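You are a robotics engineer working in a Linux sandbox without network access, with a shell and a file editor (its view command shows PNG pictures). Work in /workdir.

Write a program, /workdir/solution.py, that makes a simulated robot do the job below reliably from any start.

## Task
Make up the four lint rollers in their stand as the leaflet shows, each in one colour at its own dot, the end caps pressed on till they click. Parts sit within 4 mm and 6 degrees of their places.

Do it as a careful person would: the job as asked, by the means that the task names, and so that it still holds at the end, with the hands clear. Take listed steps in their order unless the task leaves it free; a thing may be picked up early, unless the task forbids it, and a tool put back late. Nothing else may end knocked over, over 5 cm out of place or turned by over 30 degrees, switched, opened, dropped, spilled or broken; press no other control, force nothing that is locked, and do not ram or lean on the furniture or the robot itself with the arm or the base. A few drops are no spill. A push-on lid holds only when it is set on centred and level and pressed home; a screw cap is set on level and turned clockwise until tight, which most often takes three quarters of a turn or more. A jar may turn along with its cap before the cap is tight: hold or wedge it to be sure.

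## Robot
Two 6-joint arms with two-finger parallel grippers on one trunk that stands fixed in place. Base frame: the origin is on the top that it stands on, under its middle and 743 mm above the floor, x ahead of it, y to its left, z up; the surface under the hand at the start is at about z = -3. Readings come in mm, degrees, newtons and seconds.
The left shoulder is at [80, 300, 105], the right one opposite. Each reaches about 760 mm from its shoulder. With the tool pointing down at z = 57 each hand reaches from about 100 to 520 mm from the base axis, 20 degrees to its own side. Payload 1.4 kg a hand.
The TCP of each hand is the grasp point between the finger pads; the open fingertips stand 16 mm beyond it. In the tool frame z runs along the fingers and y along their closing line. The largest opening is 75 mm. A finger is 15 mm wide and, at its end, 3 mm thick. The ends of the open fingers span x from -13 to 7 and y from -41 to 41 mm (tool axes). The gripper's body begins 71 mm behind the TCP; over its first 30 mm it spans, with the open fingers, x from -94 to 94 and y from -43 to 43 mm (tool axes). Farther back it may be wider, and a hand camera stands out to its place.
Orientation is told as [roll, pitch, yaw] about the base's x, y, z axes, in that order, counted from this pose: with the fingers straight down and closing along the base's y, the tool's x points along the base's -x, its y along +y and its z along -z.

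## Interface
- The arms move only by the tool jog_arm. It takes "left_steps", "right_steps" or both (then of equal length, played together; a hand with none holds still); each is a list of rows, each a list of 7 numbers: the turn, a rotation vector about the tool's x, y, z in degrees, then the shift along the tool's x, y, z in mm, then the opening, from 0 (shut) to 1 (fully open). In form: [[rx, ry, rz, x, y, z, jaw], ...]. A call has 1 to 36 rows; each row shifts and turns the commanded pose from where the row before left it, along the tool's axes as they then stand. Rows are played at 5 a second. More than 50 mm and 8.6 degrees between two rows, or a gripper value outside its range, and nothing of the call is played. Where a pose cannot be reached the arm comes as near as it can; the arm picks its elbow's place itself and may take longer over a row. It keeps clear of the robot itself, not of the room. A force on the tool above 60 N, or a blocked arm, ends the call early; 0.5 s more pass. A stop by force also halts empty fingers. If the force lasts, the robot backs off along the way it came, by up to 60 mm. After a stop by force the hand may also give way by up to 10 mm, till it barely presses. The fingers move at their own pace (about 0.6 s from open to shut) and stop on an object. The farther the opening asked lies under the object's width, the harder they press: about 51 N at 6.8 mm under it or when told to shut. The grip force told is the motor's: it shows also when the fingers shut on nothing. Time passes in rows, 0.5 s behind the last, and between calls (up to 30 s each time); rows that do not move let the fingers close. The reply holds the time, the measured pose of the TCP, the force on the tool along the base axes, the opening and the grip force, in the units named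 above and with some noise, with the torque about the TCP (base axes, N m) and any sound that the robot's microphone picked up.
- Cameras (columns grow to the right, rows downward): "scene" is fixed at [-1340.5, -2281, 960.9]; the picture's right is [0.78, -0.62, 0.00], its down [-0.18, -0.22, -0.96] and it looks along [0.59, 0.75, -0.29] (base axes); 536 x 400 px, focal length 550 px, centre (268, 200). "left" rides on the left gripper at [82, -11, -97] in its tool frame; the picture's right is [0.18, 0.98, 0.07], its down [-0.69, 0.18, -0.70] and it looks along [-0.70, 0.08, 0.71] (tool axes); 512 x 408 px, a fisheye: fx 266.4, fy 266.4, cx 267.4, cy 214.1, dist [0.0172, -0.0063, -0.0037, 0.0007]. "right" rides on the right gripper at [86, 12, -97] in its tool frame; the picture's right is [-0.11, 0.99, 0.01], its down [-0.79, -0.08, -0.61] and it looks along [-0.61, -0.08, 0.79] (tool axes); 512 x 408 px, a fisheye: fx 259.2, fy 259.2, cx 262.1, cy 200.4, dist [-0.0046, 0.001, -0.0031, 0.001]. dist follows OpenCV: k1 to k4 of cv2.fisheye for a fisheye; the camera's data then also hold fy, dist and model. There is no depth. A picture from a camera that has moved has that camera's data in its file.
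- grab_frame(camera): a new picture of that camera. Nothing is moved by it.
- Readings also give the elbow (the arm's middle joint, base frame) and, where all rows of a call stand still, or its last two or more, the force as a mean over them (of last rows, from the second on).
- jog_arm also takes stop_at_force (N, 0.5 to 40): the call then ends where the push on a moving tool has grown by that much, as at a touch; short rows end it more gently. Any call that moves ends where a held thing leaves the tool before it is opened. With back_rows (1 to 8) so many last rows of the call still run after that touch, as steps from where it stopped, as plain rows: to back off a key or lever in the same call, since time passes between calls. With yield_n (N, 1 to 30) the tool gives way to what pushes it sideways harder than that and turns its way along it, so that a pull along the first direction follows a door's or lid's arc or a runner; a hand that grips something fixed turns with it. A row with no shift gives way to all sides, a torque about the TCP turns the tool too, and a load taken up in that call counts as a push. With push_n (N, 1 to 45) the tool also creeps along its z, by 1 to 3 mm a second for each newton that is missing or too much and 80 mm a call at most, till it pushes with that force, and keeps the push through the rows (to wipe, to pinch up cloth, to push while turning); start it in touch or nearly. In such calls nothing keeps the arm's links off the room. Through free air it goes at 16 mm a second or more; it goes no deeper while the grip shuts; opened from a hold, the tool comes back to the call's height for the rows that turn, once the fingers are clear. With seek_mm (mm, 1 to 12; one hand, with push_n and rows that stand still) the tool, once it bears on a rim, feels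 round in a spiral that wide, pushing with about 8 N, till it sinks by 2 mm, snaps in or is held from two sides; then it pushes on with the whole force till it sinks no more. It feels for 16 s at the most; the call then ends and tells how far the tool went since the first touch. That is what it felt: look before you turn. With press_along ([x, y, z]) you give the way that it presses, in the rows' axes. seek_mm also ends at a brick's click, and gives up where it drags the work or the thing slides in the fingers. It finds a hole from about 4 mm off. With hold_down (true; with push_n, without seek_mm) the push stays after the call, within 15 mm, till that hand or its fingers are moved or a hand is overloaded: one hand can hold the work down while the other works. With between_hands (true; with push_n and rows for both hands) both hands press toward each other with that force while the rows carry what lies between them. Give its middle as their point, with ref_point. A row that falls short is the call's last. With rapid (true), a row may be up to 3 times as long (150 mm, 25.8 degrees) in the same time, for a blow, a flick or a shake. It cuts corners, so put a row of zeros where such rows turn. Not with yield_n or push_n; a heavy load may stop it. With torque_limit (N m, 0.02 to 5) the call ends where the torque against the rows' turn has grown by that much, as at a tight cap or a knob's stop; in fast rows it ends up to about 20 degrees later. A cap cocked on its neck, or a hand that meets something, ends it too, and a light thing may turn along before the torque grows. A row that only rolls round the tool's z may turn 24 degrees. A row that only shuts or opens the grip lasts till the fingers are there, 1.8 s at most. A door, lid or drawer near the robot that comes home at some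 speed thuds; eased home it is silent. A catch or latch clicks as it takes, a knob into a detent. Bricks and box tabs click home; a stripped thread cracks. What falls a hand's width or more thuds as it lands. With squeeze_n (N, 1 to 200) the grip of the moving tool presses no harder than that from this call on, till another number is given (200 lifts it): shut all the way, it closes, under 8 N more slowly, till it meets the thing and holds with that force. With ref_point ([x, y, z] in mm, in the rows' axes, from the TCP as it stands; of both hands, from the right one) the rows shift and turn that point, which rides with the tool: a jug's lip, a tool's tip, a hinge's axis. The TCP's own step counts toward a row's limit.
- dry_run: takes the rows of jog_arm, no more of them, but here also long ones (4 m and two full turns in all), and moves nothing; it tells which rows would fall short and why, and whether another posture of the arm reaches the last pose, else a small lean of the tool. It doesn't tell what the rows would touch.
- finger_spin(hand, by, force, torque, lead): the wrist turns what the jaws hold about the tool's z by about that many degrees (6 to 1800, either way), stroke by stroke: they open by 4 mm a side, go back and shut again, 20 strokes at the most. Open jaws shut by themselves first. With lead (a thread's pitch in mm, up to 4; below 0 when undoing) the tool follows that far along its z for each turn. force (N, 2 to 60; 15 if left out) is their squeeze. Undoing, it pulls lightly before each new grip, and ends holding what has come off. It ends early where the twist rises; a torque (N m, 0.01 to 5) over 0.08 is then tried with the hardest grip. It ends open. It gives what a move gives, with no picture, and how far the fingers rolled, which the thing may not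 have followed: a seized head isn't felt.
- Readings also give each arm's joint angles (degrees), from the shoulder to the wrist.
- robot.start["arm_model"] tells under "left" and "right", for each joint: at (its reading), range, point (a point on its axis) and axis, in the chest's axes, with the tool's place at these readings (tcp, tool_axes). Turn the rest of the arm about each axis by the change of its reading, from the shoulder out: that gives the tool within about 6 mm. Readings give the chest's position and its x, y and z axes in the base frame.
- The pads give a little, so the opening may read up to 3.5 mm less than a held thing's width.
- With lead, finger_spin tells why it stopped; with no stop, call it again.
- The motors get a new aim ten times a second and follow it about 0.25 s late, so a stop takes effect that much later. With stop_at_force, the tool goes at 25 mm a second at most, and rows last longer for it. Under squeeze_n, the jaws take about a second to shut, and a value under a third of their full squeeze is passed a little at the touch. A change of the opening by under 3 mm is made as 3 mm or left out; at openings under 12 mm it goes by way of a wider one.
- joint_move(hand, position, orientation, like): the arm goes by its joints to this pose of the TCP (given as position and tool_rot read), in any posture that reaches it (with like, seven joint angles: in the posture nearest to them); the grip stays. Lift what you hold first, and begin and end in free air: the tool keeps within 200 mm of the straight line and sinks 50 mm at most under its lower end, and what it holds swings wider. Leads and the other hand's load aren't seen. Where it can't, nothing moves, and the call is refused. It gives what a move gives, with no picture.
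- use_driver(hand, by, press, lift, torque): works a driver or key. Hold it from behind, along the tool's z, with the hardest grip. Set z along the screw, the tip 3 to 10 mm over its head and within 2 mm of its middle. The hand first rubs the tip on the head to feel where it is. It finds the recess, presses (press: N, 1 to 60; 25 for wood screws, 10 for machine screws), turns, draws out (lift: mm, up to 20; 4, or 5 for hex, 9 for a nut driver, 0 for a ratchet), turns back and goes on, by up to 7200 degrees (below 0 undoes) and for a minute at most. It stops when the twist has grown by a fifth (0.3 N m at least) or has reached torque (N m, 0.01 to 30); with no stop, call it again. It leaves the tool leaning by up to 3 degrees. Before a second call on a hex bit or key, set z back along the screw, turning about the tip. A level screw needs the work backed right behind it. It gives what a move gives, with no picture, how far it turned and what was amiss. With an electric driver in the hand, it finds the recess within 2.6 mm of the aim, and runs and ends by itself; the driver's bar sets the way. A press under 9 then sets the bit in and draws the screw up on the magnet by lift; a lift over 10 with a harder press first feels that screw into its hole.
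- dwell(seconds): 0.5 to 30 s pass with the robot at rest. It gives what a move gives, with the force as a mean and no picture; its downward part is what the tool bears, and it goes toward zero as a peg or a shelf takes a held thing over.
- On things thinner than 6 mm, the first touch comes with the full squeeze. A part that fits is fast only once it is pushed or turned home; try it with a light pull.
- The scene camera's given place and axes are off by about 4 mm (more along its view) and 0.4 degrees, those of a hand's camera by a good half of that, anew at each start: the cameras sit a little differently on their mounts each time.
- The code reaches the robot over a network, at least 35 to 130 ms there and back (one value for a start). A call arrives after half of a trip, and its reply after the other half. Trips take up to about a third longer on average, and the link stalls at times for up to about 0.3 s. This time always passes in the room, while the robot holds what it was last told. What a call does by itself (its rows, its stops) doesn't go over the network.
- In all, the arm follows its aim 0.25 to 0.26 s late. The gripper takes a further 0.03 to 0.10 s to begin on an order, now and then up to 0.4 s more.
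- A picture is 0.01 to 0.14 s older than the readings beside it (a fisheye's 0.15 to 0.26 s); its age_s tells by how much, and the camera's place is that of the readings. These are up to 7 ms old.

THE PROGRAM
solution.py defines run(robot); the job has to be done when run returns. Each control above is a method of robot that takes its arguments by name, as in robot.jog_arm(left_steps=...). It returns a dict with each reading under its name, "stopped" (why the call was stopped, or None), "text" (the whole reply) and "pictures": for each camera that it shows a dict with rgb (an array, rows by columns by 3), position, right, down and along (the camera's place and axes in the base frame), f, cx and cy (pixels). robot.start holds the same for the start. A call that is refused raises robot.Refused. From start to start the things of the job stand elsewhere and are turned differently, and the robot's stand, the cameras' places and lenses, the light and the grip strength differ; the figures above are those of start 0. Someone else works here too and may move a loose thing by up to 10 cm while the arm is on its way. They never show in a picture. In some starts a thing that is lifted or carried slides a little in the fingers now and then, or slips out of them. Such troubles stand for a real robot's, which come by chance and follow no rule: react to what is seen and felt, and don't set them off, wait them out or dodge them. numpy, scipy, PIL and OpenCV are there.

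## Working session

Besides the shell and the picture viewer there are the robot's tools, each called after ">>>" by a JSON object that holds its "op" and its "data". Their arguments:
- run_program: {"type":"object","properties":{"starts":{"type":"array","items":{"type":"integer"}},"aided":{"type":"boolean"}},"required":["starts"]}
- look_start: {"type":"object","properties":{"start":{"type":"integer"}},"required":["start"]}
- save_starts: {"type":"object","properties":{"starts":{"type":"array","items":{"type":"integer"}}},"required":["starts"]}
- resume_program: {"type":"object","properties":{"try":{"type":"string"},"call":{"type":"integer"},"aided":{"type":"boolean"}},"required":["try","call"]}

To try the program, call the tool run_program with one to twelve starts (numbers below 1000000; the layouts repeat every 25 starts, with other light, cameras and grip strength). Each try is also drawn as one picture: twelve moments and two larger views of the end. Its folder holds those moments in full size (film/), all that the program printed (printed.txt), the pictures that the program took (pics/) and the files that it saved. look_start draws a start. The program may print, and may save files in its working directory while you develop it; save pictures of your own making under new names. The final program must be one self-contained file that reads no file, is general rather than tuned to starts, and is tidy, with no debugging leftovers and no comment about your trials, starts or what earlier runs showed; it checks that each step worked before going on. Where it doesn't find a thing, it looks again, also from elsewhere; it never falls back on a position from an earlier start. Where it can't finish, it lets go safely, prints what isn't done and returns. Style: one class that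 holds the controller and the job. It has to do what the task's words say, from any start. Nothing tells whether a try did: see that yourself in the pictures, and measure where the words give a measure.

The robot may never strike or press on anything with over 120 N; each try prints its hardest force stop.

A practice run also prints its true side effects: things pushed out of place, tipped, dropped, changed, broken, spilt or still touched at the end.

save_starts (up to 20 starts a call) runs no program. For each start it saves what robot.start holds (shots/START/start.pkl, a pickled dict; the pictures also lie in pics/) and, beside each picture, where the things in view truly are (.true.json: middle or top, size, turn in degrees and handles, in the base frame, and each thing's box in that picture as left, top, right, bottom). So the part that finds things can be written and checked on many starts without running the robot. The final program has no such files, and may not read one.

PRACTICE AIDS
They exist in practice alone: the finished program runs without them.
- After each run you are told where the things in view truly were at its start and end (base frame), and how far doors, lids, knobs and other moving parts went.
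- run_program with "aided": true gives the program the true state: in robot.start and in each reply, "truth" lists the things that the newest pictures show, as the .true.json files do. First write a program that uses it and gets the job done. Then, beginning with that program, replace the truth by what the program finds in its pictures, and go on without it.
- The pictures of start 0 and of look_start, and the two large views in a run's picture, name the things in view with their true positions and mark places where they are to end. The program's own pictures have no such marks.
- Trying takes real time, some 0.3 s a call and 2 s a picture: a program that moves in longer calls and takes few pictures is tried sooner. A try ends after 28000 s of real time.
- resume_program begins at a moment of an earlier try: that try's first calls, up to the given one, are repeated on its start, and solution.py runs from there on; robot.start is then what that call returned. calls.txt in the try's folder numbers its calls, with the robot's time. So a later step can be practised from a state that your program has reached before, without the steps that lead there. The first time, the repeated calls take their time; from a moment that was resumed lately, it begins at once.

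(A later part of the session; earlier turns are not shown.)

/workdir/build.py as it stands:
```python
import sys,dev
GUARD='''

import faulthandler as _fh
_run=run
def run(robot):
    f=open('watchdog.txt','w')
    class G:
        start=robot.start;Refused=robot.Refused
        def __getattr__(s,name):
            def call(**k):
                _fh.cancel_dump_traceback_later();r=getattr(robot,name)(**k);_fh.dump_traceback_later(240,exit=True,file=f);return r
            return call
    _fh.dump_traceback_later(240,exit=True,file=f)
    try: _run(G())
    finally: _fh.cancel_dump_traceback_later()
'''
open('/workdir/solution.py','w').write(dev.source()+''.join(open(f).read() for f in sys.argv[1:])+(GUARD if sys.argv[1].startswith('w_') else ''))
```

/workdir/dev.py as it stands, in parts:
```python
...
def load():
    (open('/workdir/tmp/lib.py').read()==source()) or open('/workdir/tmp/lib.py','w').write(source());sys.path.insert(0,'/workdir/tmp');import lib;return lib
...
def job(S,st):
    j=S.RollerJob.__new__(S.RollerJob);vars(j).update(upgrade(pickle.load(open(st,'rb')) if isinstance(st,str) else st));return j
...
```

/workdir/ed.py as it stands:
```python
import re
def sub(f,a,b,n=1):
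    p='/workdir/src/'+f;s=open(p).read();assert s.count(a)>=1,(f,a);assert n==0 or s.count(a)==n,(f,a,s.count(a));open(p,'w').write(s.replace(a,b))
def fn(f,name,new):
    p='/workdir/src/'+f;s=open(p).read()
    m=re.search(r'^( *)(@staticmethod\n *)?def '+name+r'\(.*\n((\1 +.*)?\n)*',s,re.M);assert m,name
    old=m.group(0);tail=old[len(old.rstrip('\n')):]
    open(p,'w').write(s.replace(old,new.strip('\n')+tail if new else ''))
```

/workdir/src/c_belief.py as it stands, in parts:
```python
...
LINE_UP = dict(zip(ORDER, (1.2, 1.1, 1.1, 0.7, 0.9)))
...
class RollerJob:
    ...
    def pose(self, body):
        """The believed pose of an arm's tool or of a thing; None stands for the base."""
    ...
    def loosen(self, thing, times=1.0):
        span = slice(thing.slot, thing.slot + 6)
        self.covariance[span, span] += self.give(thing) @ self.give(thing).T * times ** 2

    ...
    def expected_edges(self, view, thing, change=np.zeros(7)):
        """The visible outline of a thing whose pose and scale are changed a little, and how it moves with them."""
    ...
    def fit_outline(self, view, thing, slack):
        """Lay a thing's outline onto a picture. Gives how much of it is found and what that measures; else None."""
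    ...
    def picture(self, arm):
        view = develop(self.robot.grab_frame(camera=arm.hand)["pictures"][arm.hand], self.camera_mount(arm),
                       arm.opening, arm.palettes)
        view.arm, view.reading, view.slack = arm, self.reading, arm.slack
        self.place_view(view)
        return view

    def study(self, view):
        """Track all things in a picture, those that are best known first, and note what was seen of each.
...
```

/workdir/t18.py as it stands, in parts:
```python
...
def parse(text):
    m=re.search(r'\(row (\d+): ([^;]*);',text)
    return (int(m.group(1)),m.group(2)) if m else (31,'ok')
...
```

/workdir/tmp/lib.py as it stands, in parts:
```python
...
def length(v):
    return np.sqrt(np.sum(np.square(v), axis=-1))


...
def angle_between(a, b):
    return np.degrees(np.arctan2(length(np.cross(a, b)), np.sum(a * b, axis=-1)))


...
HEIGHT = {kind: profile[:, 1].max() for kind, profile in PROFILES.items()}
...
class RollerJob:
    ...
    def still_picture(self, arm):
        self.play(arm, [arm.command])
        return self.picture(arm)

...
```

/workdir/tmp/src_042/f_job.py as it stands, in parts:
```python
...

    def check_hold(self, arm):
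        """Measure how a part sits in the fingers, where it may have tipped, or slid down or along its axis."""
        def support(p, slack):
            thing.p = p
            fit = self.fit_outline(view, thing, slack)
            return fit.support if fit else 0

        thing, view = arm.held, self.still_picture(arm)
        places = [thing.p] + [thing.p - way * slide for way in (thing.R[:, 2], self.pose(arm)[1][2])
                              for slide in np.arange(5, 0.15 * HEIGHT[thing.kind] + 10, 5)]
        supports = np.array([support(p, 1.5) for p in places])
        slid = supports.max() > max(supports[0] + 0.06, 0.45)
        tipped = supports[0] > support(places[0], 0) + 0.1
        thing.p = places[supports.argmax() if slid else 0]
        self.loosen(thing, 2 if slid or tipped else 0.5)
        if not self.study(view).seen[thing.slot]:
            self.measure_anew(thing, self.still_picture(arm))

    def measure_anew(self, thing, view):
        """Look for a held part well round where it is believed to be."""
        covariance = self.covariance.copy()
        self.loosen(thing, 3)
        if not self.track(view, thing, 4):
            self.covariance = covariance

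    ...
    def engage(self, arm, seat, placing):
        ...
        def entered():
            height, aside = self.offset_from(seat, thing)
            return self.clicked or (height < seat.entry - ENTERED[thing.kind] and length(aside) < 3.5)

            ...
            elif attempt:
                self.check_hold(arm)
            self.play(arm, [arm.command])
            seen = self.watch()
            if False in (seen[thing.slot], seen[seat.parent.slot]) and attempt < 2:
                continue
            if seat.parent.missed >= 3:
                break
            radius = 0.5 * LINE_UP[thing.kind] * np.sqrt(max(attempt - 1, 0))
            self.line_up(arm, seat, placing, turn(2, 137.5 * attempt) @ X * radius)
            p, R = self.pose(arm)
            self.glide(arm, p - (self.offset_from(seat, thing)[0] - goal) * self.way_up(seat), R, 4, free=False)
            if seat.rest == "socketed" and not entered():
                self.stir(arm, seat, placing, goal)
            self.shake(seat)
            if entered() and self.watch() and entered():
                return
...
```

```bash
cd /workdir && cat w_dev.py; cat t130.py; sed -n 330,400p src/c_belief.py
```

```text
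import pickle,time,traceback,os
np.set_printoptions(precision=2,suppress=True,linewidth=200)
GONE=set();DEAD=set();TRIES=[];CAP=2400;DR=[];SETBACKS=3;RESUME=None;DROP=0;DROPPED=set();DRNG=np.random.default_rng()
class Proxy:
    def __init__(s,robot): s.r=robot;s.n=0;s.start=robot.start;s.Refused=robot.Refused
    def __getattr__(s,name):
        def call(**k):
            s.n+=1
            if s.n>CAP: raise ValueError('call cap')
            r=getattr(s.r,name)(**k)
            extra=[l for l in r['text'].split('\n') if l and not l.startswith(('t:','left_','right_','chest','left joints','right joints','stops so'))] if name!='grab_frame' else []
            if extra: P('  !!',name,*extra)
            return r
        return call
def P(*a): print(RB.n,*a,file=LOG,flush=True)
def nm(t): return t.colour[0]+t.kind+(str(t.slot//6%4) if t.colour=='grey' else '')
class Dev(RollerJob):
    def picture(s,arm):
        pic=s.robot.grab_frame(camera=arm.hand)['pictures'][arm.hand];rb=s.robot;s.robot=Record(grab_frame=lambda camera:{'pictures':{camera:pic}})
        v=super().picture(arm);s.robot=rb;v.n=RB.n
        if len(SV)<22 and not RESUME:
            SV.append(dict(h=arm.hand,r=s.reading,pic=pic,slack=arm.slack))
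            if len(SV)==22: pickle.dump(dict(log=SV,start=RB.start),open('log.pkl','wb'))
        else: pickle.dump((s.state(False),arm.hand,pic),open('v%04d.pkl'%RB.n,'wb'))
        return v
    def state(s,full=True): return {k:v for k,v in vars(s).items() if k!='robot' and (full or k not in('bare','foreign'))}
    def survey(s):
        if RESUME:
            return []
        v=super().survey();P('SURVEY bench %.1f scale %.3f'%(s.bench,s.scale),'missing',[nm(t) for t in s.things if not t.rest]);return v
    def anchor(s,arm):
        a=arm.adrift;super().anchor(arm)
        if a or arm.adrift: P('FOUND adrift',arm.hand,arm.adrift)
    def study(s,v):
        super().study(v);h=[a.held for a in s.arms.values() if a.held]
        P('  look',v.arm.hand,'seen',sum(x is True for x in v.seen.values()),'missed',*[nm(t) for t in s.things if v.seen.get(t.slot) is False],
          *([('| held',v.seen[h[0].slot]),h[0].p,h[0].R[:,2]] if h else []));return v
    def carry_out(s,m):
        pickle.dump(s.state(),open('c%04d.pkl'%RB.n,'wb'))
        P('MOVE t=%.0f real=%.0f'%(s.reading['t'],time.time()-T0),nm(m.thing),m.arm.hand,m.seat.name or m.seat.place,'merit %.1f lean %.0f h %.0f slide %d'%(m.merit,angle_between(m.picking.R[:,2],-Z),m.picking.p[2],m.placing.slide),m.thing.p.round(),m.placing.postures[0].round())
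        try: super().carry_out(m)
        except RuntimeError as e: P('SETBACK',e,[f.name for f in traceback.extract_tb(e.__traceback__)]);raise
        P(' placed',*s.offset_from(m.seat,m.thing),'tilt %.1f'%angle_between(s.pose(m.thing)[1][:,2],Z))
    def drive(s,arm,path,free=True):
        t=arm.held
        if DROP and t and free and len(path)>=9 and t.slot not in DROPPED:
            DROPPED.add(t.slot)
            if DRNG.random()<DROP*dict(handle=.6,ring=.7,core=.8,refill=.8,cap=1)[t.kind]:
                k=DRNG.integers(4,min(len(path)-2,11));P('DROP',nm(t),arm_chain(arm,path[k+1]).p.round());jog=RB.r.jog_arm;jaw=min(arm.width+14,75)/75
                def drop(**kw):
                    for r in kw[arm.hand+'_steps'][k:]: r[6]=jaw
                    RB.n+=1;return jog(**kw)
                RB.jog_arm=drop
                try: super().drive(arm,path[:k+4],False)
                finally: del RB.jog_arm
                s.set_jaws(arm,0)
        q0=arm.q.copy();super().drive(arm,path,free);DR.append((RB.n,arm.hand,arm.held and arm.held.kind,free,q0,path[-1]-s.joint_errors(arm,path[-1]),arm.command.copy(),arm.q.copy()))
    def locate_missing(s,views):
        m=s.missing();super().locate_missing(views)
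        if len(m)<8: P('FOUND',*[(nm(t),t.rest,*([(s.middle(t)-Z*s.bench).round(),t.R[:,2]] if t.rest else [])) for t in m])
    def search(s,*a):
        try: super().search(*a)
        except RuntimeError as e:
            P('SETBACK',e,[f.name for f in traceback.extract_tb(e.__traceback__)])
            if not str(e).startswith('not found'): raise
            for t in s.missing(): P('FOUND GIVE UP',nm(t));GONE.add(t.slot);DEAD.add(t.colour)
    def lacking(s,kind): return [c for c in super().lacking(kind) if c not in DEAD]
    def missing(s,*k): return [t for t in super().missing(*k) if t.slot not in GONE]
    def next_move(s,kind,colours):
        try:
            m=super().next_move(kind,colours);TRIES.append(m.thing.slot)
            if TRIES.count(m.thing.slot)>9: raise RuntimeError('too many tries '+nm(m.thing))
            return m
        except (RuntimeError,IndexError) as e:
            pickle.dump(s.state(),open('c%04d.pkl'%RB.n,'wb'));P('FOUND GIVE UP',kind,colours,e)
            if DROP: DEAD.update([m.thing.colour] if 'tries' in str(e) and m.thing.colour!='grey' else colours)
            raise RuntimeError(str(e))
    def slide_stand(s):
        pickle.dump(s.state(),open('c%04d.pkl'%RB.n,'wb'));a=s.pose(s.stand)
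        try: super().slide_stand()
        finally: b=s.pose(s.stand);P('FOUND slide',s.elbow_room(*a).round(),s.elbow_room(*b).round(),(b[0]-a[0]).round(),rotation_vector(b[1]@a[1].T)[2].round())
    def route(s,arm,goal):
        r=super().route(arm,goal)
        if r is None: P('NOROUTE',arm.hand);pickle.dump((s.state(False),arm.hand,goal),open('trap%04d.pk'%RB.n,'wb'))
        return r
    def stir(s,*a): P(' STIR');super().stir(*a)
    def push_down(s,arm):
        s.pushing=True;r=super().push_down(arm);s.pushing=False;return r
    def press_on(s,cap):
        pickle.dump(s.state(),open('c%04d.pkl'%RB.n,'wb'));P('PRESS',cap.colour)
        try: super().press_on(cap)
        except RuntimeError as e: P('SETBACK',e,[f.name for f in traceback.extract_tb(e.__traceback__)]);raise
    def play(s,arm,*a,**k):
        super().play(arm,*a,**k)
        if getattr(s,'pushing',0): p,R=s.read_pose(arm.hand);P('   push',(p+R@FINGERTIPS).round(1),s.reading[arm.hand+'_contact_force'],(arm.command-arm.q).round(1),arm.command[3].round())
    def set_jaws(s,arm,*a):
        super().set_jaws(arm,*a);P(' jaws',np.array(a),arm.opening,s.reading[arm.hand+'_gripper_force'])
    def glide(s,arm,p,R,*a,**k):
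        super().glide(arm,p,R,*a,**k);P('   glide',p.round(1),'err',(s.pose(arm)[0]-p).round(1),'F',s.reading[arm.hand+'_contact_force'])
    def offset_from(s,seat,thing):
        r=super().offset_from(seat,thing);P('    over mouth %.1f'%(r[0]-seat.entry),r[1][:2]);return r
def run(robot):
    global RB,LOG,SV,T0
    RB,LOG,SV,T0=Proxy(robot),open('log.txt','w'),[],time.time()
    if RESUME:
        import base64,zlib
        j=Dev.__new__(Dev);j.robot=RB;vars(j).update(pickle.loads(zlib.decompress(base64.b64decode(CKPT))));RB.n=int(RESUME[-8:-4])
        vars(j.stand).setdefault('dotted',True);[vars(t).setdefault('snags',[]) for t in j.things]
        P('RESUME',[j.read_pose(h)[0]-robot.start[h+'_position'] for h in SIDE if h+'_position' in robot.start])
    else: j=Dev(RB)
    global DRNG;DRNG=np.random.default_rng(int(abs(robot.start['left_position'][0]+robot.start['right_position'][2])*10))
    try: j.run() if hasattr(j,'run') else j.work()
    except Exception as e: P(traceback.format_exc());print('EXC',repr(e))
    pickle.dump(j.state(),open('c%04d.pkl'%RB.n,'wb'));pickle.dump(DR,open('drives.pkl','wb'));P('END real=%.0f'%(time.time()-T0))
from dev import *
S=load()
def top(j,h): p,R=j.pose(h);return (p+R[:,2]*211*j.scale)[:2]
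rows=[]
for r in sys.argv[1:]:
    out=[];T=[]
    for f in sorted(glob.glob(f'runs/{r}/v*.pkl')):
        st,h,pic=pickle.load(open(f,'rb'))
        if sum(t.rest=='threaded' for t in st['things'])<4: continue
        j=job(S,st);j.robot=S.Record(grab_frame=lambda camera:{'pictures':{camera:pic}});T.append([top(j,j.part('handle',c)) for c in S.COLOURS])
        fo,tr=j.fit_outline,j.track;last=[None]
        def f2(v,t,s): x=fo(v,t,s);last[0]=x and (x.support,x.share,x.count,j.surprise(*x.measurement));return x
        def t2(v,t,s):
            if t.rest!='threaded' or s<1: return tr(v,t,s)
            a=top(j,t.parent);x=tr(v,t,s)
            if x and last[0][3]>30: out.append((f[-8:-4],t.kind,t.parent.colour,last[0],a,top(j,t.parent)))
            return x
        j.fit_outline,j.track=f2,t2;j.study(j.picture(j.arms[h]))
    ref=dict(zip(S.COLOURS,np.median(T,0)))
    rows+=[(*x[3],S.length(x[4]-ref[x[2]]),S.length(x[5]-ref[x[2]]),r[-3:]+':'+x[0],x[2][0]+x[1]) for x in out]
rows.sort(reverse=True)
print(len(rows));print(*['%.2f/%.2f/%d S%.0f %.1f>%.1f %s %s'%x for x in rows[:32]],sep='\n')
        view.arm, view.reading, view.slack = arm, self.reading, arm.slack
        self.place_view(view)
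        return view

    def study(self, view):
        """Track all things in a picture, those that are best known first, and note what was seen of each.

        Where several are off their places, it may be the camera that is. What is off even so has shifted by itself.
        """
        things = sorted(self.located(), key=lambda thing: np.trace(self.covariance[thing.slot:, thing.slot:][:3, :3]))
        view.seen = {thing.slot: self.track(view, thing, 0.3) for thing in things}
        if sum(view.seen[thing.slot] is False and not thing.missed for thing in things) >= 2:
            self.doubt(view.arm, 7)
            if self.stand.rest:
                self.loosen(self.stand)
            things.sort(key=lambda thing: not view.seen[thing.slot])
            view.seen = {thing.slot: self.track(view, thing, 0.3) for thing in things}
        for thing in self.located():
            seen = view.seen[thing.slot] = view.seen[thing.slot] or self.track(view, thing, 3)
            thing.missed = 0 if seen else thing.missed + (seen is False)
        for thing in self.located()[::-1]:
            carried = [view.seen[other.slot] for other in self.located() if other.parent is thing]
            if True in carried:
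                view.seen[thing.slot], thing.missed = True, 0
            elif False in carried and view.seen[thing.slot] is None:
                thing.missed += 1
        if view.seen.get(self.stand.slot) is False:
            self.loosen(self.stand, 2)
        self.place_view(view)
        return view

    def look(self, arm):
        return self.study(self.picture(arm))

    def revisit(self, views):
        """Yield earlier pictures, each with the arms believed to stand as they then did."""
        now, slacks = self.reading, [arm.slack for arm in self.arms.values()]
        for view in views:
            self.take_reading(view.reading)
            view.arm.slack = view.slack
            self.place_view(view)
            yield view
        self.take_reading(now)
        for arm, slack in zip(self.arms.values(), slacks):
            arm.slack = slack

    # ------------------------------------------------------------------------------------------ finding the parts

    def rough_calibration(self, views):
        """Find the arms' joint offsets and the bench's height from the coloured discs that several pictures show."""
        blobs = [blob for view in views for blob in round_blobs(view)]
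        arms = list(self.arms.values())
        for tolerance in (40, 15):
            groups = [best for best, *_ in gather_blobs(blobs, self.bench, tolerance).values() if len(best.blobs) > 1]
            if len(groups) < 3:
                return
            heights = np.array([group.place[2] - self.bench for group in groups])
            sights = {arm.hand: [] for arm in arms}
            for view in self.revisit(views):
                q = view.arm.q + self.joint_errors(view.arm, view.arm.q) - view.arm.errors[OFFSET]
                sights[view.arm.hand] += [[i, *q, *view.arm.mount[1] @ pixel_rays(view.lens, blob.centre)]
                                          for i, group in enumerate(groups) for blob in group.blobs
                                          if blob.view is view]

            def misses(x):
                places = np.column_stack([x[19:].reshape(-1, 2), heights + x[18]])
                out = [[(x[18] + 3) / 6]]
                for arm, errors in zip(arms, x[:18].reshape(2, 9)):
                    rows = np.array(sights[arm.hand]).reshape(-1, 10)
                    chain = arm_chain(arm, rows[:, 1:7] + errors[:6])
                    lines = np.einsum("ni,nij->nj", places[rows[:, 0].astype(int)] - chain.p, chain.R)
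```

```bash
cd /workdir && grep -n "" runs/042_start149/log.txt | sed -n 1,400p | awk -F: '{print}' | grep -n -A45 "MOVE.*green handle" | cut -c1-210 | head -90
```

```text
(no output)
```

```bash
cd /workdir && awk '$1>=185 && $1<=240' runs/042_start149/log.txt | cut -c1-190
cat > t131.py <<'E'
# for every own-camera picture with a held thing, the check_hold supports
from dev import *
S=load()
rows=[]
for r in sys.argv[1:]:
  for d in sorted(glob.glob(f'runs/{r}_start*')):
    log=open(d+'/log.txt').read().split('\n')
    for f in sorted(glob.glob(d+'/v*.pkl')):
        n=int(f[-8:-4])
        if not any(l.startswith('%d '%n) and 'held' in l for l in log): continue
        st,h,pic=pickle.load(open(f,'rb'))
        t=st['arms'][h].held
        if not t or t.kind not in os.environ.get('KINDS','handle'): continue
        j=job(S,st);j.robot=S.Record(grab_frame=lambda camera:{'pictures':{camera:pic}});arm=j.arms[h];t=arm.held
        v=j.picture(arm)
        def support(p,slack):
            t.p=p;fit=j.fit_outline(v,t,slack);return (fit.support,fit.count,len(fit.found)) if fit else (0,0,0)
        sl=np.arange(5,0.15*S.HEIGHT[t.kind]+10,5)
        places=[t.p]+[t.p-way*s for way in (t.R[:,2],j.pose(arm)[1][2]) for s in sl]
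        su=np.array([support(p,1.5) for p in places]);k=su[:,0].argmax()
        slid=su[k,0]>max(su[0,0]+0.06,0.45)
        if slid: print(d[5:],n,t.colour[0]+t.kind,'h %.0f'%(-places[0]@t.R[:,2]),'tilt %.0f'%S.angle_between(t.R[:,2],-S.Z),'way',(k-1)//len(sl),sl[(k-1)%len(sl)],su[0].round(2),su[k].round(2),(su[:,0]*100).round().astype(int),flush=True)
E
sed -i '2a import os' t131.py; export OMP_NUM_THREADS=1; (timeout 550 python t131.py 042 > tmp/o1.txt &  timeout 550 python t131.py 040 > tmp/o2.txt; wait); cat tmp/o1.txt tmp/o2.txt
```

```text
185   look right seen 6 missed
185     over mouth -30.6 [-0.26 -0.17]
185     over mouth -30.6 [-0.26 -0.17]
185  placed -0.8090207871685051 [-0.26 -0.17 -0.  ] tilt 0.1
185 MOVE t=263 real=396 ghandle right ('handle', 'green') merit 2.9 lean 95 h 187 slide 0 [ 282. -378.   26.] [ 74. -36.  72. -41.  -1.   1.]
192   look right seen 2 missed
193    glide [ 466.8 -367.1   45.6] err [ 0.7 -1.4  1.4] F [0.0, -0.9, 1.8]
195   look right seen 2 missed
196    glide [ 468.1 -367.    31.6] err [-0.4 -0.2  0.8] F [1.1, -0.2, 1.8]
197  jaws [ 0 35] 9.2 33.7
198    glide [ 466.8 -366.9   75.9] err [ 2.6 -0.5 -0.9] F [0.1, -0.2, -2.8]
200   look right seen 2 missed ('| held', True) [210.27   0.78 -18.87] [-0.99 -0.    0.11]
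206   look right seen 3 missed ('| held', True) [209.89   1.82 -29.66] [-0.99 -0.    0.15]
207    glide [148.   31.3 262.8] err [ 0.7 -0.7 -1.1] F [1.6, -1.0, 0.5]
209   look right seen 3 missed ('| held', True) [210.26   2.1  -31.31] [-0.99 -0.01  0.16]
210   look left seen 6 missed ('| held', None) [210.27   2.1  -31.29] [-0.99 -0.01  0.16]
211    glide [144.5  32.9 265.4] err [-0.4 -0.5 -1.7] F [0.3, -2.5, -2.9]
212    glide [148.4  31.9 257.4] err [-1.   0.1 -0.6] F [-0.8, -0.2, 1.3]
212     over mouth 2.4 [-0.97 -0.41]
212     over mouth 2.4 [-0.97 -0.41]
213    glide [147.4  32.  243.4] err [ 0.2 -0.3 -0.4] F [-0.4, 0.8, 0.8]
213     over mouth -11.4 [-0.9  -0.96]
213     over mouth -11.4 [-0.9  -0.96]
214   look right seen 4 missed ('| held', True) [210.75   1.97 -31.07] [-0.99 -0.    0.15]
215   look left seen 7 missed ('| held', True) [207.16   3.55 -37.76] [-0.98 -0.01  0.2 ]
215     over mouth -9.5 [-4.75 -7.38]
216    glide [147.9  30.6 261.4] err [-0.   0.5 -2.1] F [0.0, 0.4, -3.6]
218   look right seen 3 missed ('| held', True) [207.31   3.75 -37.8 ] [-0.98 -0.01  0.19]
220   look right seen 3 missed ('| held', True) [207.36   3.83 -37.99] [-0.98 -0.01  0.19]
221   look left seen 6 missed ('| held', None) [207.38   3.83 -37.97] [-0.98 -0.01  0.19]
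222    glide [144.2  32.2 263.7] err [ 1.6 -0.4 -4.6] F [1.4, -0.5, -3.2]
223    glide [148.1  31.1 255.7] err [-1.  -0.2 -1.8] F [-0.9, 0.3, 0.2]
223     over mouth 1.2 [-1.91 -1.83]
224    glide [144.2  32.2 263.7] err [ 1.   0.2 -4.4] F [0.9, -0.2, -2.4]
225    glide [149.   32.  255.7] err [-1.8  0.1 -0.5] F [-2.2, 0.1, 1.4]
225     over mouth 2.5 [-1.01  0.19]
225     over mouth 2.5 [-1.01  0.19]
226    glide [147.2  32.2 241.7] err [0.3 0.1 0.3] F [-0.3, -0.4, 1.5]
226     over mouth -10.7 [-0.72  0.36]
226     over mouth -10.7 [-0.72  0.36]
227   look right seen 3 missed ('| held', True) [206.16   3.54 -36.73] [-0.98 -0.01  0.18]
228   look left seen 6 missed ('| held', None) [206.16   3.54 -36.72] [-0.98 -0.01  0.18]
228     over mouth -9.7 [-0.11  1.09]
228     over mouth -9.7 [-0.11  1.09]
229    glide [148.5  32.  220.5] err [-1.2 -0.1  7.3] F [-1.1, 0.0, 1.9]
230  jaws [25.72] 25.5 0.1
231    glide [136.2 -15.5 217.1] err [-0.  -0.3  1.9] F [-0.7, 1.2, 0.3]
233   look left seen 6 missed
234   look right seen 3 missed
238   look right seen 13 missed
042_start149 200 ghandle h 186 tilt 95 way 0 25.0 [  0.88 109.   124.  ] [  0.95 108.   114.  ] [88 91 87 92 95 95 94 91 93 86 89 91 88 88 94 52 48]
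042_start149 209 ghandle h 212 tilt 99 way 0 10.0 [  0.86 100.   116.  ] [  0.93  99.   107.  ] [86 88 93 90 90 91 90 89 89 88 93 91 90 92 90 89 89]
042_start149 214 ghandle h 213 tilt 99 way 1 25.0 [  0.82  94.   114.  ] [ 0.91 79.   87.  ] [82 86 85 87 85 87 89 87 85 86 85 87 87 91 88 88 83]
042_start149 220 ghandle h 211 tilt 101 way 0 5.0 [  0.83  96.   116.  ] [  0.89  98.   110.  ] [83 89 88 86 88 88 86 87 88 89 87 89 88 86 83 86 87]
042_start149 227 ghandle h 211 tilt 101 way 0 35.0 [  0.79  91.   115.  ] [ 0.89 70.   79.  ] [79 79 83 83 85 84 88 89 87 81 83 82 85 88 88 88 85]
042_start151 168 rhandle h 192 tilt 86 way 0 30.0 [  0.91 106.   117.  ] [  0.97 100.   103.  ] [91 94 95 95 94 96 97 97 91 93 95 94 92 96 97 96 91]
040_start112 208 bhandle h 179 tilt 91 way 0 30.0 [  0.88 111.   126.  ] [  0.97 108.   111.  ] [88 90 92 96 93 96 97 95 92 90 91 92 92 96 96 95 93]
040_start112 241 ghandle h 179 tilt 91 way 0 35.0 [  0.82 103.   125.  ] [  0.95 103.   108.  ] [82 83 86 87 87 88 95 95 89 83 84 87 88 88 94 91 89]
040_start116 176 bhandle h 173 tilt 96 way 1 35.0 [  0.87 129.   148.  ] [  0.94 107.   114.  ] [87 82 83 89 89 92 94 93 94 82 83 89 89 94 94 94 94]
040_start116 246 rhandle h 175 tilt 96 way 0 40.0 [  0.9 127.  141. ] [  0.98 111.   113.  ] [90 91 92 90 93 97 97 97 98 90 92 91 93 97 97 97 93]
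040_start117 177 ghandle h 105 tilt 83 way 0 5.0 [  0.8 133.  167. ] [  0.87 145.   166.  ] [80 87 87 87 86 65 42 44 36 87 87 83 85 70 44 42 37]
040_start119 299 ghandle h 68 tilt 66 way 0 5.0 [  0.65 145.   223.  ] [  0.86 177.   207.  ] [65 86 65 58 60 52 48 49 44 59 62 60 59 54 50 46 41]
040_start124 140 ohandle h 71 tilt 66 way 0 25.0 [  0.61 163.   233.  ] [  0.9 207.  230. ] [61 62 87 88 90 90 83 67 83 88 87 88 89 90 88 82 84]
040_start124 228 ghandle h 186 tilt 96 way 0 25.0 [  0.83 125.   151.  ] [  0.91 113.   124.  ] [83 84 83 84 85 91 90 91 90 84 83 83 84 91 91 91 90]
```

```bash
cd /workdir && cat > t132.py <<'E'
# check_hold decisions, old and new rule
import os
from dev import *
S=load()
for r in sys.argv[1:]:
  for d in sorted(glob.glob(f'runs/{r}_start*')):
    log=open(d+'/log.txt').read().split('\n')
    for f in sorted(glob.glob(d+'/v*.pkl')):
        n=int(f[-8:-4])
        i=[i for i,l in enumerate(log) if l.startswith('%d '%n) and 'held' in l]
        if not i or ('look' in log[i[0]+1] and int(log[i[0]+1].split()[0])==n+1): continue
        st,h,pic=pickle.load(open(f,'rb'))
        t=st['arms'][h].held
        if not t: continue
        j=job(S,st);j.robot=S.Record(grab_frame=lambda camera:{'pictures':{camera:pic}});arm=j.arms[h];t=arm.held
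        v=j.picture(arm)
        def support(p,slack):
            t.p=p;fit=j.fit_outline(v,t,slack);return (fit.support,fit.count,len(fit.found)) if fit else (0,0,0)
        ex=max(len(j.expected_edges(v,t).pixels),1)
        sl=np.arange(5,0.15*S.HEIGHT[t.kind]+10,5)
        places=[t.p]+[t.p-way*s for way in (t.R[:,2],j.pose(arm)[1][2]) for s in sl]
        su=np.array([support(p,1.5) for p in places]);k=su[:,0].argmax()
        slid=su[k,0]>max(su[0,0]+0.06,0.45)
        s2=su[:,0]*np.minimum(su[:,2]/ex,1);k2=s2.argmax();slid2=s2[k2]>max(s2[0]+0.06,0.45)
        if slid or slid2: print(d[5:],n,t.colour[0]+t.kind,'h %.0f'%(-places[0]@t.R[:,2]),slid,(k-1)//len(sl),sl[(k-1)%len(sl)],'|',slid2,(k2-1)//len(sl),sl[(k2-1)%len(sl)],su[0].round(2),su[k].round(2),su[k2].round(2),flush=True)
E
export OMP_NUM_THREADS=1; (timeout 570 python t132.py 042 > tmp/o1.txt &  timeout 570 python t132.py 040 > tmp/o2.txt; wait); cat tmp/o1.txt tmp/o2.txt
```

```text
042_start138 597 grefill h 59 True 0 5.0 | True 0 5.0 [  0.86 180.   210.  ] [  0.93 170.   183.  ] [  0.93 170.   183.  ]
042_start149 200 ghandle h 186 True 0 25.0 | False 1 25.0 [  0.88 109.   124.  ] [  0.95 108.   114.  ] [  0.88 113.   129.  ]
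042_start149 512 grefill h 71 True 1 15.0 | False 1 15.0 [  0.47  64.   135.  ] [  0.55  68.   124.  ] [  0.55  68.   124.  ]
042_start149 516 grefill h 88 True 1 25.0 | True 1 25.0 [  0.55 161.   295.  ] [  0.86 241.   280.  ] [  0.86 241.   280.  ]
042_start149 720 gcore h 77 True 1 10.0 | True 1 15.0 [  0.3  49.  162. ] [  0.77  92.   119.  ] [  0.76  93.   122.  ]
042_start150 981 bcap h 20 False 0 5.0 | True 0 5.0 [ 0.96 87.   91.  ] [ 0.96 95.   99.  ] [ 0.96 95.   99.  ]
042_start151 168 rhandle h 192 True 0 30.0 | False 0 5.0 [  0.91 106.   117.  ] [  0.97 100.   103.  ] [  0.94 109.   116.  ]
042_start151 470 gcore h 61 True 1 5.0 | True 1 5.0 [  0.73 130.   178.  ] [  0.83 147.   177.  ] [  0.83 147.   177.  ]
042_start152 643 gcore h 76 True 0 20.0 | True 0 20.0 [  0.62  69.   112.  ] [  0.7 111.  158. ] [  0.7 111.  158. ]
042_start152 669 gcore h 78 False 0 10.0 | True 0 10.0 [  0.92 172.   186.  ] [  0.93 227.   243.  ] [  0.93 227.   243.  ]
040_start110 721 ocap h 16 True 1 5.0 | True 1 5.0 [ 0.87 87.   92.  ] [ 0.95 93.   98.  ] [ 0.95 93.   98.  ]
040_start112 208 bhandle h 179 True 0 30.0 | False 0 10.0 [  0.88 111.   126.  ] [  0.97 108.   111.  ] [  0.92 111.   121.  ]
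040_start112 241 ghandle h 179 True 0 35.0 | False 0 10.0 [  0.82 103.   125.  ] [  0.95 103.   108.  ] [  0.86 104.   121.  ]
040_start114 1662 ocap h 20 True 0 5.0 | True 0 5.0 [ 0.78 77.   99.  ] [ 0.86 84.   98.  ] [ 0.86 84.   98.  ]
040_start115 596 gcore h 84 True 0 10.0 | True 0 10.0 [  0.71 175.   245.  ] [  0.8 182.  228. ] [  0.8 182.  228. ]
040_start116 176 bhandle h 173 True 1 35.0 | False -1 40.0 [  0.87 129.   148.  ] [  0.94 107.   114.  ] [  0.87 129.   148.  ]
040_start116 246 rhandle h 175 True 0 40.0 | False -1 40.0 [  0.9 127.  141. ] [  0.98 111.   113.  ] [  0.9 127.  141. ]
040_start116 358 bring h 20 True 0 5.0 | True 0 5.0 [  0.79  87.   110.  ] [  0.86  95.   110.  ] [  0.86  95.   110.  ]
040_start116 511 gcore h 73 True 1 20.0 | True 1 20.0 [  0.46 110.   241.  ] [  0.88 203.   230.  ] [  0.88 203.   230.  ]
040_start116 700 grefill h 73 True 0 5.0 | True 0 5.0 [  0.84 147.   176.  ] [  0.9 159.  177. ] [  0.9 159.  177. ]
040_start118 444 oring h 18 True 0 5.0 | True 0 5.0 [  0.83  93.   112.  ] [  0.9 102.  113. ] [  0.9 102.  113. ]
040_start118 604 gcore h 43 True 0 10.0 | True 0 10.0 [  0.76 131.   173.  ] [  0.83 186.   223.  ] [  0.83 186.   223.  ]
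040_start119 299 ghandle h 68 True 0 5.0 | True 0 5.0 [  0.65 145.   223.  ] [  0.86 177.   207.  ] [  0.86 177.   207.  ]
040_start119 869 grefill h 73 True 1 10.0 | True 1 10.0 [  0.83 158.   190.  ] [  0.9 172.  192. ] [  0.9 172.  192. ]
040_start119 873 grefill h 72 False -1 25.0 | True 0 10.0 [  0.94 179.   190.  ] [  0.94 179.   190.  ] [  0.77 237.   307.  ]
040_start123 676 grefill h 78 True 0 25.0 | True 0 25.0 [  0.44  87.   196.  ] [  0.59 175.   295.  ] [  0.59 175.   295.  ]
040_start124 140 ohandle h 71 True 0 25.0 | True 0 25.0 [  0.61 163.   233.  ] [  0.9 207.  230. ] [  0.9 207.  230. ]
040_start124 145 ohandle h 90 False 0 5.0 | True 0 5.0 [  0.9 217.  240. ] [  0.96 233.   243.  ] [  0.96 233.   243.  ]
040_start124 228 ghandle h 186 True 0 25.0 | False 0 5.0 [  0.83 125.   151.  ] [  0.91 113.   124.  ] [  0.84 129.   153.  ]
040_start124 299 bring h 15 True 1 5.0 | True 1 5.0 [  0.53  60.   113.  ] [  0.83  91.   110.  ] [  0.83  91.   110.  ]
040_start124 316 bring h 18 True 1 5.0 | True 1 5.0 [  0.7  76.  109. ] [  0.78  81.   104.  ] [  0.78  81.   104.  ]
```

```bash
cd /workdir && cat > e1.py <<'E'
from ed import *
fn('f_job.py','check_hold','''    def check_hold(self, arm):
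        """Measure how a part sits in the fingers, where it may have tipped, or slid down or along its axis."""
        def evidence(p, slack):
            thing.p = p
            fit = self.fit_outline(view, thing, slack)
            return (fit.support, fit.count) if fit else (0, 0)

        thing, view = arm.held, self.still_picture(arm)
        places = [thing.p] + [thing.p - way * slide for way in (thing.R[:, 2], self.pose(arm)[1][2])
                              for slide in np.arange(5, 0.15 * HEIGHT[thing.kind] + 10, 5)]
        supports, counts = np.array([evidence(p, 1.5) for p in places]).T
        best = supports.argmax()
        slid = supports[best] > max(supports[0] + (0.06 if counts[best] > 1.05 * counts[0] else 0.2), 0.45)
        tipped = supports[0] > evidence(places[0], 0)[0] + 0.1
        thing.p = places[best if slid else 0]
        self.loosen(thing, 2 if slid or tipped else 0.5)
        if not self.study(view).seen[thing.slot]:
            self.measure_anew(thing, self.still_picture(arm))
''')
sub('f_job.py','radius = 0.5 * LINE_UP','radius = 0.8 * LINE_UP')
sub('f_job.py','and length(aside) < 3.5)','and length(aside) < 3.5 + attempt / 4)')
E
python e1.py; python -c "import dev;dev.load()"; grep -n -A22 "def check_hold" src/f_job.py | tail -8;  grep -n -A8 "def engage" src/f_job.py; ls runs/042_start143/c0*.pkl | tr '\n' ' '; grep -E "MOVE|PRESS|SETB" runs/042_start143/log.txt | cut -c1-150 | tail -22
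```

```text
85-        self.loosen(thing, 2 if slid or tipped else 0.5)
86-        if not self.study(view).seen[thing.slot]:
87-            self.measure_anew(thing, self.still_picture(arm))
88-
89-    def measure_anew(self, thing, view):
90-        """Look for a held part well round where it is believed to be."""
91-        covariance = self.covariance.copy()
92-        self.loosen(thing, 3)
126:    def engage(self, arm, seat, placing):
127-        """Line the held part up with its seat and start it; where it catches, lift it and try again a bit aside."""
128-        def entered():
129-            height, aside = self.offset_from(seat, thing)
130-            return self.clicked or (height < seat.entry - ENTERED[thing.kind] and length(aside) < 3.5 + attempt / 4)
131-
132-        thing, goal = arm.held, max(seat.entry - 11, 0)
133-        for attempt in range(14):
134-            self.glide(arm, *self.carrying_pose(arm, seat, placing, seat.entry + 9))
runs/042_start143/c0078.pkl runs/042_start143/c0111.pkl runs/042_start143/c0145.pkl runs/042_start143/c0182.pkl runs/042_start143/c0219.pkl runs/042_start143/c0256.pkl runs/042_start143/c0295.pkl runs/042_start143/c0337.pkl runs/042_start143/c0377.pkl runs/042_start143/c0416.pkl runs/042_start143/c0456.pkl runs/042_start143/c0495.pkl runs/042_start143/c0533.pkl runs/042_start143/c0570.pkl runs/042_start143/c0593.pkl runs/042_start143/c0632.pkl runs/042_start143/c0674.pkl runs/042_start143/c0716.pkl runs/042_start143/c0756.pkl runs/042_start143/c0794.pkl runs/042_start143/c0954.pkl 337 MOVE t=523 real=701 gring right ('ring', 'green') merit 3.1 lean 45 h 18 slide 10 [351.  83.  -2.] [ 70. -40.  45.  57.  36.  49.]
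377 MOVE t=590 real=780 bring right ('ring', 'blue') merit 3.1 lean 30 h 19 slide 40 [335. -83.  -1.] [ 57. -20.  25.  55.  -1.  -0.]
416 MOVE t=647 real=842 oring left ('ring', 'orange') merit 3.5 lean 45 h 18 slide 10 [ 336. -244.   -1.] [-62. -16.  37.  24.   2.   0.]
456 MOVE t=704 real=914 gcore1 right ('core', 'red') merit 3.1 lean 42 h 44 slide 0 [238. 173.  -2.] [ 37. -58.  43.  65.   9.  11.]
495 MOVE t=766 real=988 gcore3 right ('core', 'green') merit 3.8 lean 50 h 89 slide 0 [312. 167.  -2.] [ 38. -49.  36.  54. -12.  -9.]
533 MOVE t=820 real=1065 gcore2 left ('core', 'blue') merit 4.1 lean 42 h 74 slide 0 [107.  61.  -1.] [-68.   2.   6.  39.   2.   1.]
570 MOVE t=871 real=1150 gcore0 left [270. 260.   0.] merit 2.5 lean 10 h 59 slide 0 [148. 241.  -2.] [-11.  -8.  38.  51.   0.  -0.]
593 MOVE t=916 real=1190 gcore0 left ('core', 'orange') merit 4.2 lean 42 h 59 slide 0 [269. 260.  -2.] [-62. -12.  23.  37.   2.   1.]
632 MOVE t=972 real=1281 grefill2 right ('refill', 'red') merit 3.1 lean 50 h 59 slide 0 [419. -19.  -2.] [ 43. -65.  44.  63.  15.  14.]
674 MOVE t=1037 real=1388 grefill3 left ('refill', 'green') merit 3.9 lean 50 h 89 slide 0 [409. 229.  -2.] [-73.  11.  -2.  31.   1.   0.]
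716 MOVE t=1100 real=1503 grefill1 left ('refill', 'blue') merit 4.2 lean 42 h 74 slide 0 [459. 186.  -2.] [-67.   3.   5.  40.   7.   6.]
756 MOVE t=1160 real=1622 grefill0 left ('refill', 'orange') merit 4.5 lean 50 h 59 slide 0 [522.  84.  -2.] [-62. -18.  33.  26.   2.   0.]
794 MOVE t=1216 real=1718 rcap right ('cap', 'red') merit 3.7 lean 45 h 19 slide 0 [337. -20.  -1.] [ 31. -53.  24.  75.   1.   1.]
944 SETBACK the red cap does not go on ['carry_out', 'carry_out', 'set_down', 'engage']
954 MOVE t=1391 real=2097 rcap right ('cap', 'red') merit 3.0 lean 45 h 19 slide 0 [336. -19.  -2.] [ 20. -53.  24.  75. -11. -12.]
1057 PRESS red
1079 MOVE t=1521 real=2383 gcap right ('cap', 'green') merit 4.3 lean 40 h 20 slide 0 [ 437. -203.   -2.] [ 43. -37.  19.  69.  -8.  -8.]
1109 PRESS green
1126 MOVE t=1577 real=2470 ocap left ('cap', 'orange') merit 4.6 lean 35 h 20 slide 0 [ 442. -116.   -2.] [-62.  -4.  -1.  61.   2.   1.]
1162 PRESS orange
1185 MOVE t=1651 real=2569 bcap right ('cap', 'blue') merit 4.6 lean 35 h 20 slide 0 [ 397. -280.   -2.] [ 56. -20.   9.  66.  -1.  -1.]
1218 PRESS blue
```

```bash
cd /workdir && python build.py main.py && cat main.py && wc -l solution.py && awk 'length>120{print FILENAME": "FNR": "length}' solution.py; python -m pyflakes solution.py 2>&1 | head; python - <<'E'
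import ast,collections
src=open('/workdir/solution.py').read();t=ast.parse(src)
defs=set();uses=collections.Counter()
for n in ast.walk(t):
    if isinstance(n,(ast.FunctionDef,ast.ClassDef)): defs.add(n.name)
    elif isinstance(n,ast.Name):
        if isinstance(n.ctx,ast.Store): defs.add(n.id)
        else: uses[n.id]+=1
    elif isinstance(n,ast.Attribute):
        if isinstance(n.ctx,ast.Store): defs.add(n.attr)
        else: uses[n.attr]+=1
    elif isinstance(n,ast.alias): defs.add((n.asname or n.name).split('.')[0])
    elif isinstance(n,ast.arg): defs.add(n.arg)
    elif isinstance(n,ast.Call) and getattr(n.func,'id','')=='Record': defs|={k.arg for k in n.keywords if k.arg}
print('unused',sorted(d for d in defs if not uses[d]))
for f in ast.walk(t):
    if isinstance(f,ast.FunctionDef):
        st={n.id for n in ast.walk(f) if isinstance(n,ast.Name) and isinstance(n.ctx,ast.Store)}|{a.arg for a in f.args.args}
        ld={n.id for n in ast.walk(f) if isinstance(n,ast.Name) and not isinstance(n.ctx,ast.Store)}
        u=st-ld-{'_','self'}
        if u: print(f.name,u)
print([n.name for n in t.body if isinstance(n,ast.ClassDef)])
E
grep -n -i -E "trial|debug|todo|earlier run|start [0-9]|pickle|open\(|print\(" solution.py
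```

```text
def run(robot):
    RollerJob(robot).run()
2432 solution.py
python3.13: No module named pyflakes
unused ['_', '__init__']
['RollerJob']
665:        trials = np.concatenate([poses, *random.normal(poses, steps, (600 // len(poses), *poses.shape))])
666:        trials[:, 3:] = axes = unit(trials[:, 3:])
669:        trials[:, 2] = np.maximum(trials[:, 2], bench - bodies[:, weights > 0, 2].min(1))
670:        fills = [sample(mask, pixels_of(view, bodies + trials[:, None, :3])) for view, mask in zip(views, masks)]
671:        score = (np.mean(fills, 0) @ weights - trials[:, 2] / 400).reshape(-1, len(poses))
673:        poses = trials[best[np.argsort(-score.max(0))][:int(100 * spread)]]
2406:                print("Setback:", setback)
2418:            print("Stopped:", error)
2425:                print("While clearing away:", error)
2428:        print("Not done: " + "; ".join(undone) if undone else "All four rollers are made up.")
```

```bash
cd /workdir && sed -i 's/\btrials\b/guesses/g' src/b_vision.py && python build.py main.py && awk 'length>120{print FILENAME": "FNR": "length}' solution.py; grep -n "guesses" solution.py | cut -c1-150; export OMP_NUM_THREADS=1; timeout 500 python fake.py 1 2>&1 | tail -5
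```

```text
665:        guesses = np.concatenate([poses, *random.normal(poses, steps, (600 // len(poses), *poses.shape))])
666:        guesses[:, 3:] = axes = unit(guesses[:, 3:])
669:        guesses[:, 2] = np.maximum(guesses[:, 2], bench - bodies[:, weights > 0, 2].min(1))
670:        fills = [sample(mask, pixels_of(view, bodies + guesses[:, None, :3])) for view, mask in zip(views, masks)]
671:        score = (np.mean(fills, 0) @ weights - guesses[:, 2] / 400).reshape(-1, len(poses))
673:        poses = guesses[best[np.argsort(-score.max(0))][:int(100 * spread)]]
press right [ 57. -14.   2.  71.  -2.  -2.] 32.0 [ 0.07  5.36  6.82 15.89  0.34 -0.  ]
cap *l2.6 lean 18 h 20 slide 0 1.3 [ 46.  -1.  48.  61.   4. -16.] [-19.  15.  30.  63.   0.   0.]
cap l4.3 lean 35 h 20 slide 0 2.0 [  0. -28.  63.  43.  32.  65.] [-63.  -8.   1.  62.   1.   0.]
press left [-63.  -1. -10.  72.   2.   1.] 30.0 [-0.08  6.54  6.69 14.43 -0.2   0.  ]
1 54s 679 3364 room 205 | *r2.4 l4.1 r3.2 r3.6 r3.1 | r3.1 l3.3 r3.4 l3.5 | r4.2 l4.2 l4.1 r3.0 | l4.2 l4.1 l4.3 l3.9 | l3.7 l4.6 l4.6 *l2.6 l4.3
```

```bash
cd /workdir && python build.py main.py && cp solution.py tmp/final_043.py && rm -rf tmp/src_043 && cp -r src tmp/src_043 && tail -5 solution.py
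```

```text
        print("Not done: " + "; ".join(undone) if undone else "All four rollers are made up.")


def run(robot):
    RollerJob(robot).run()
```

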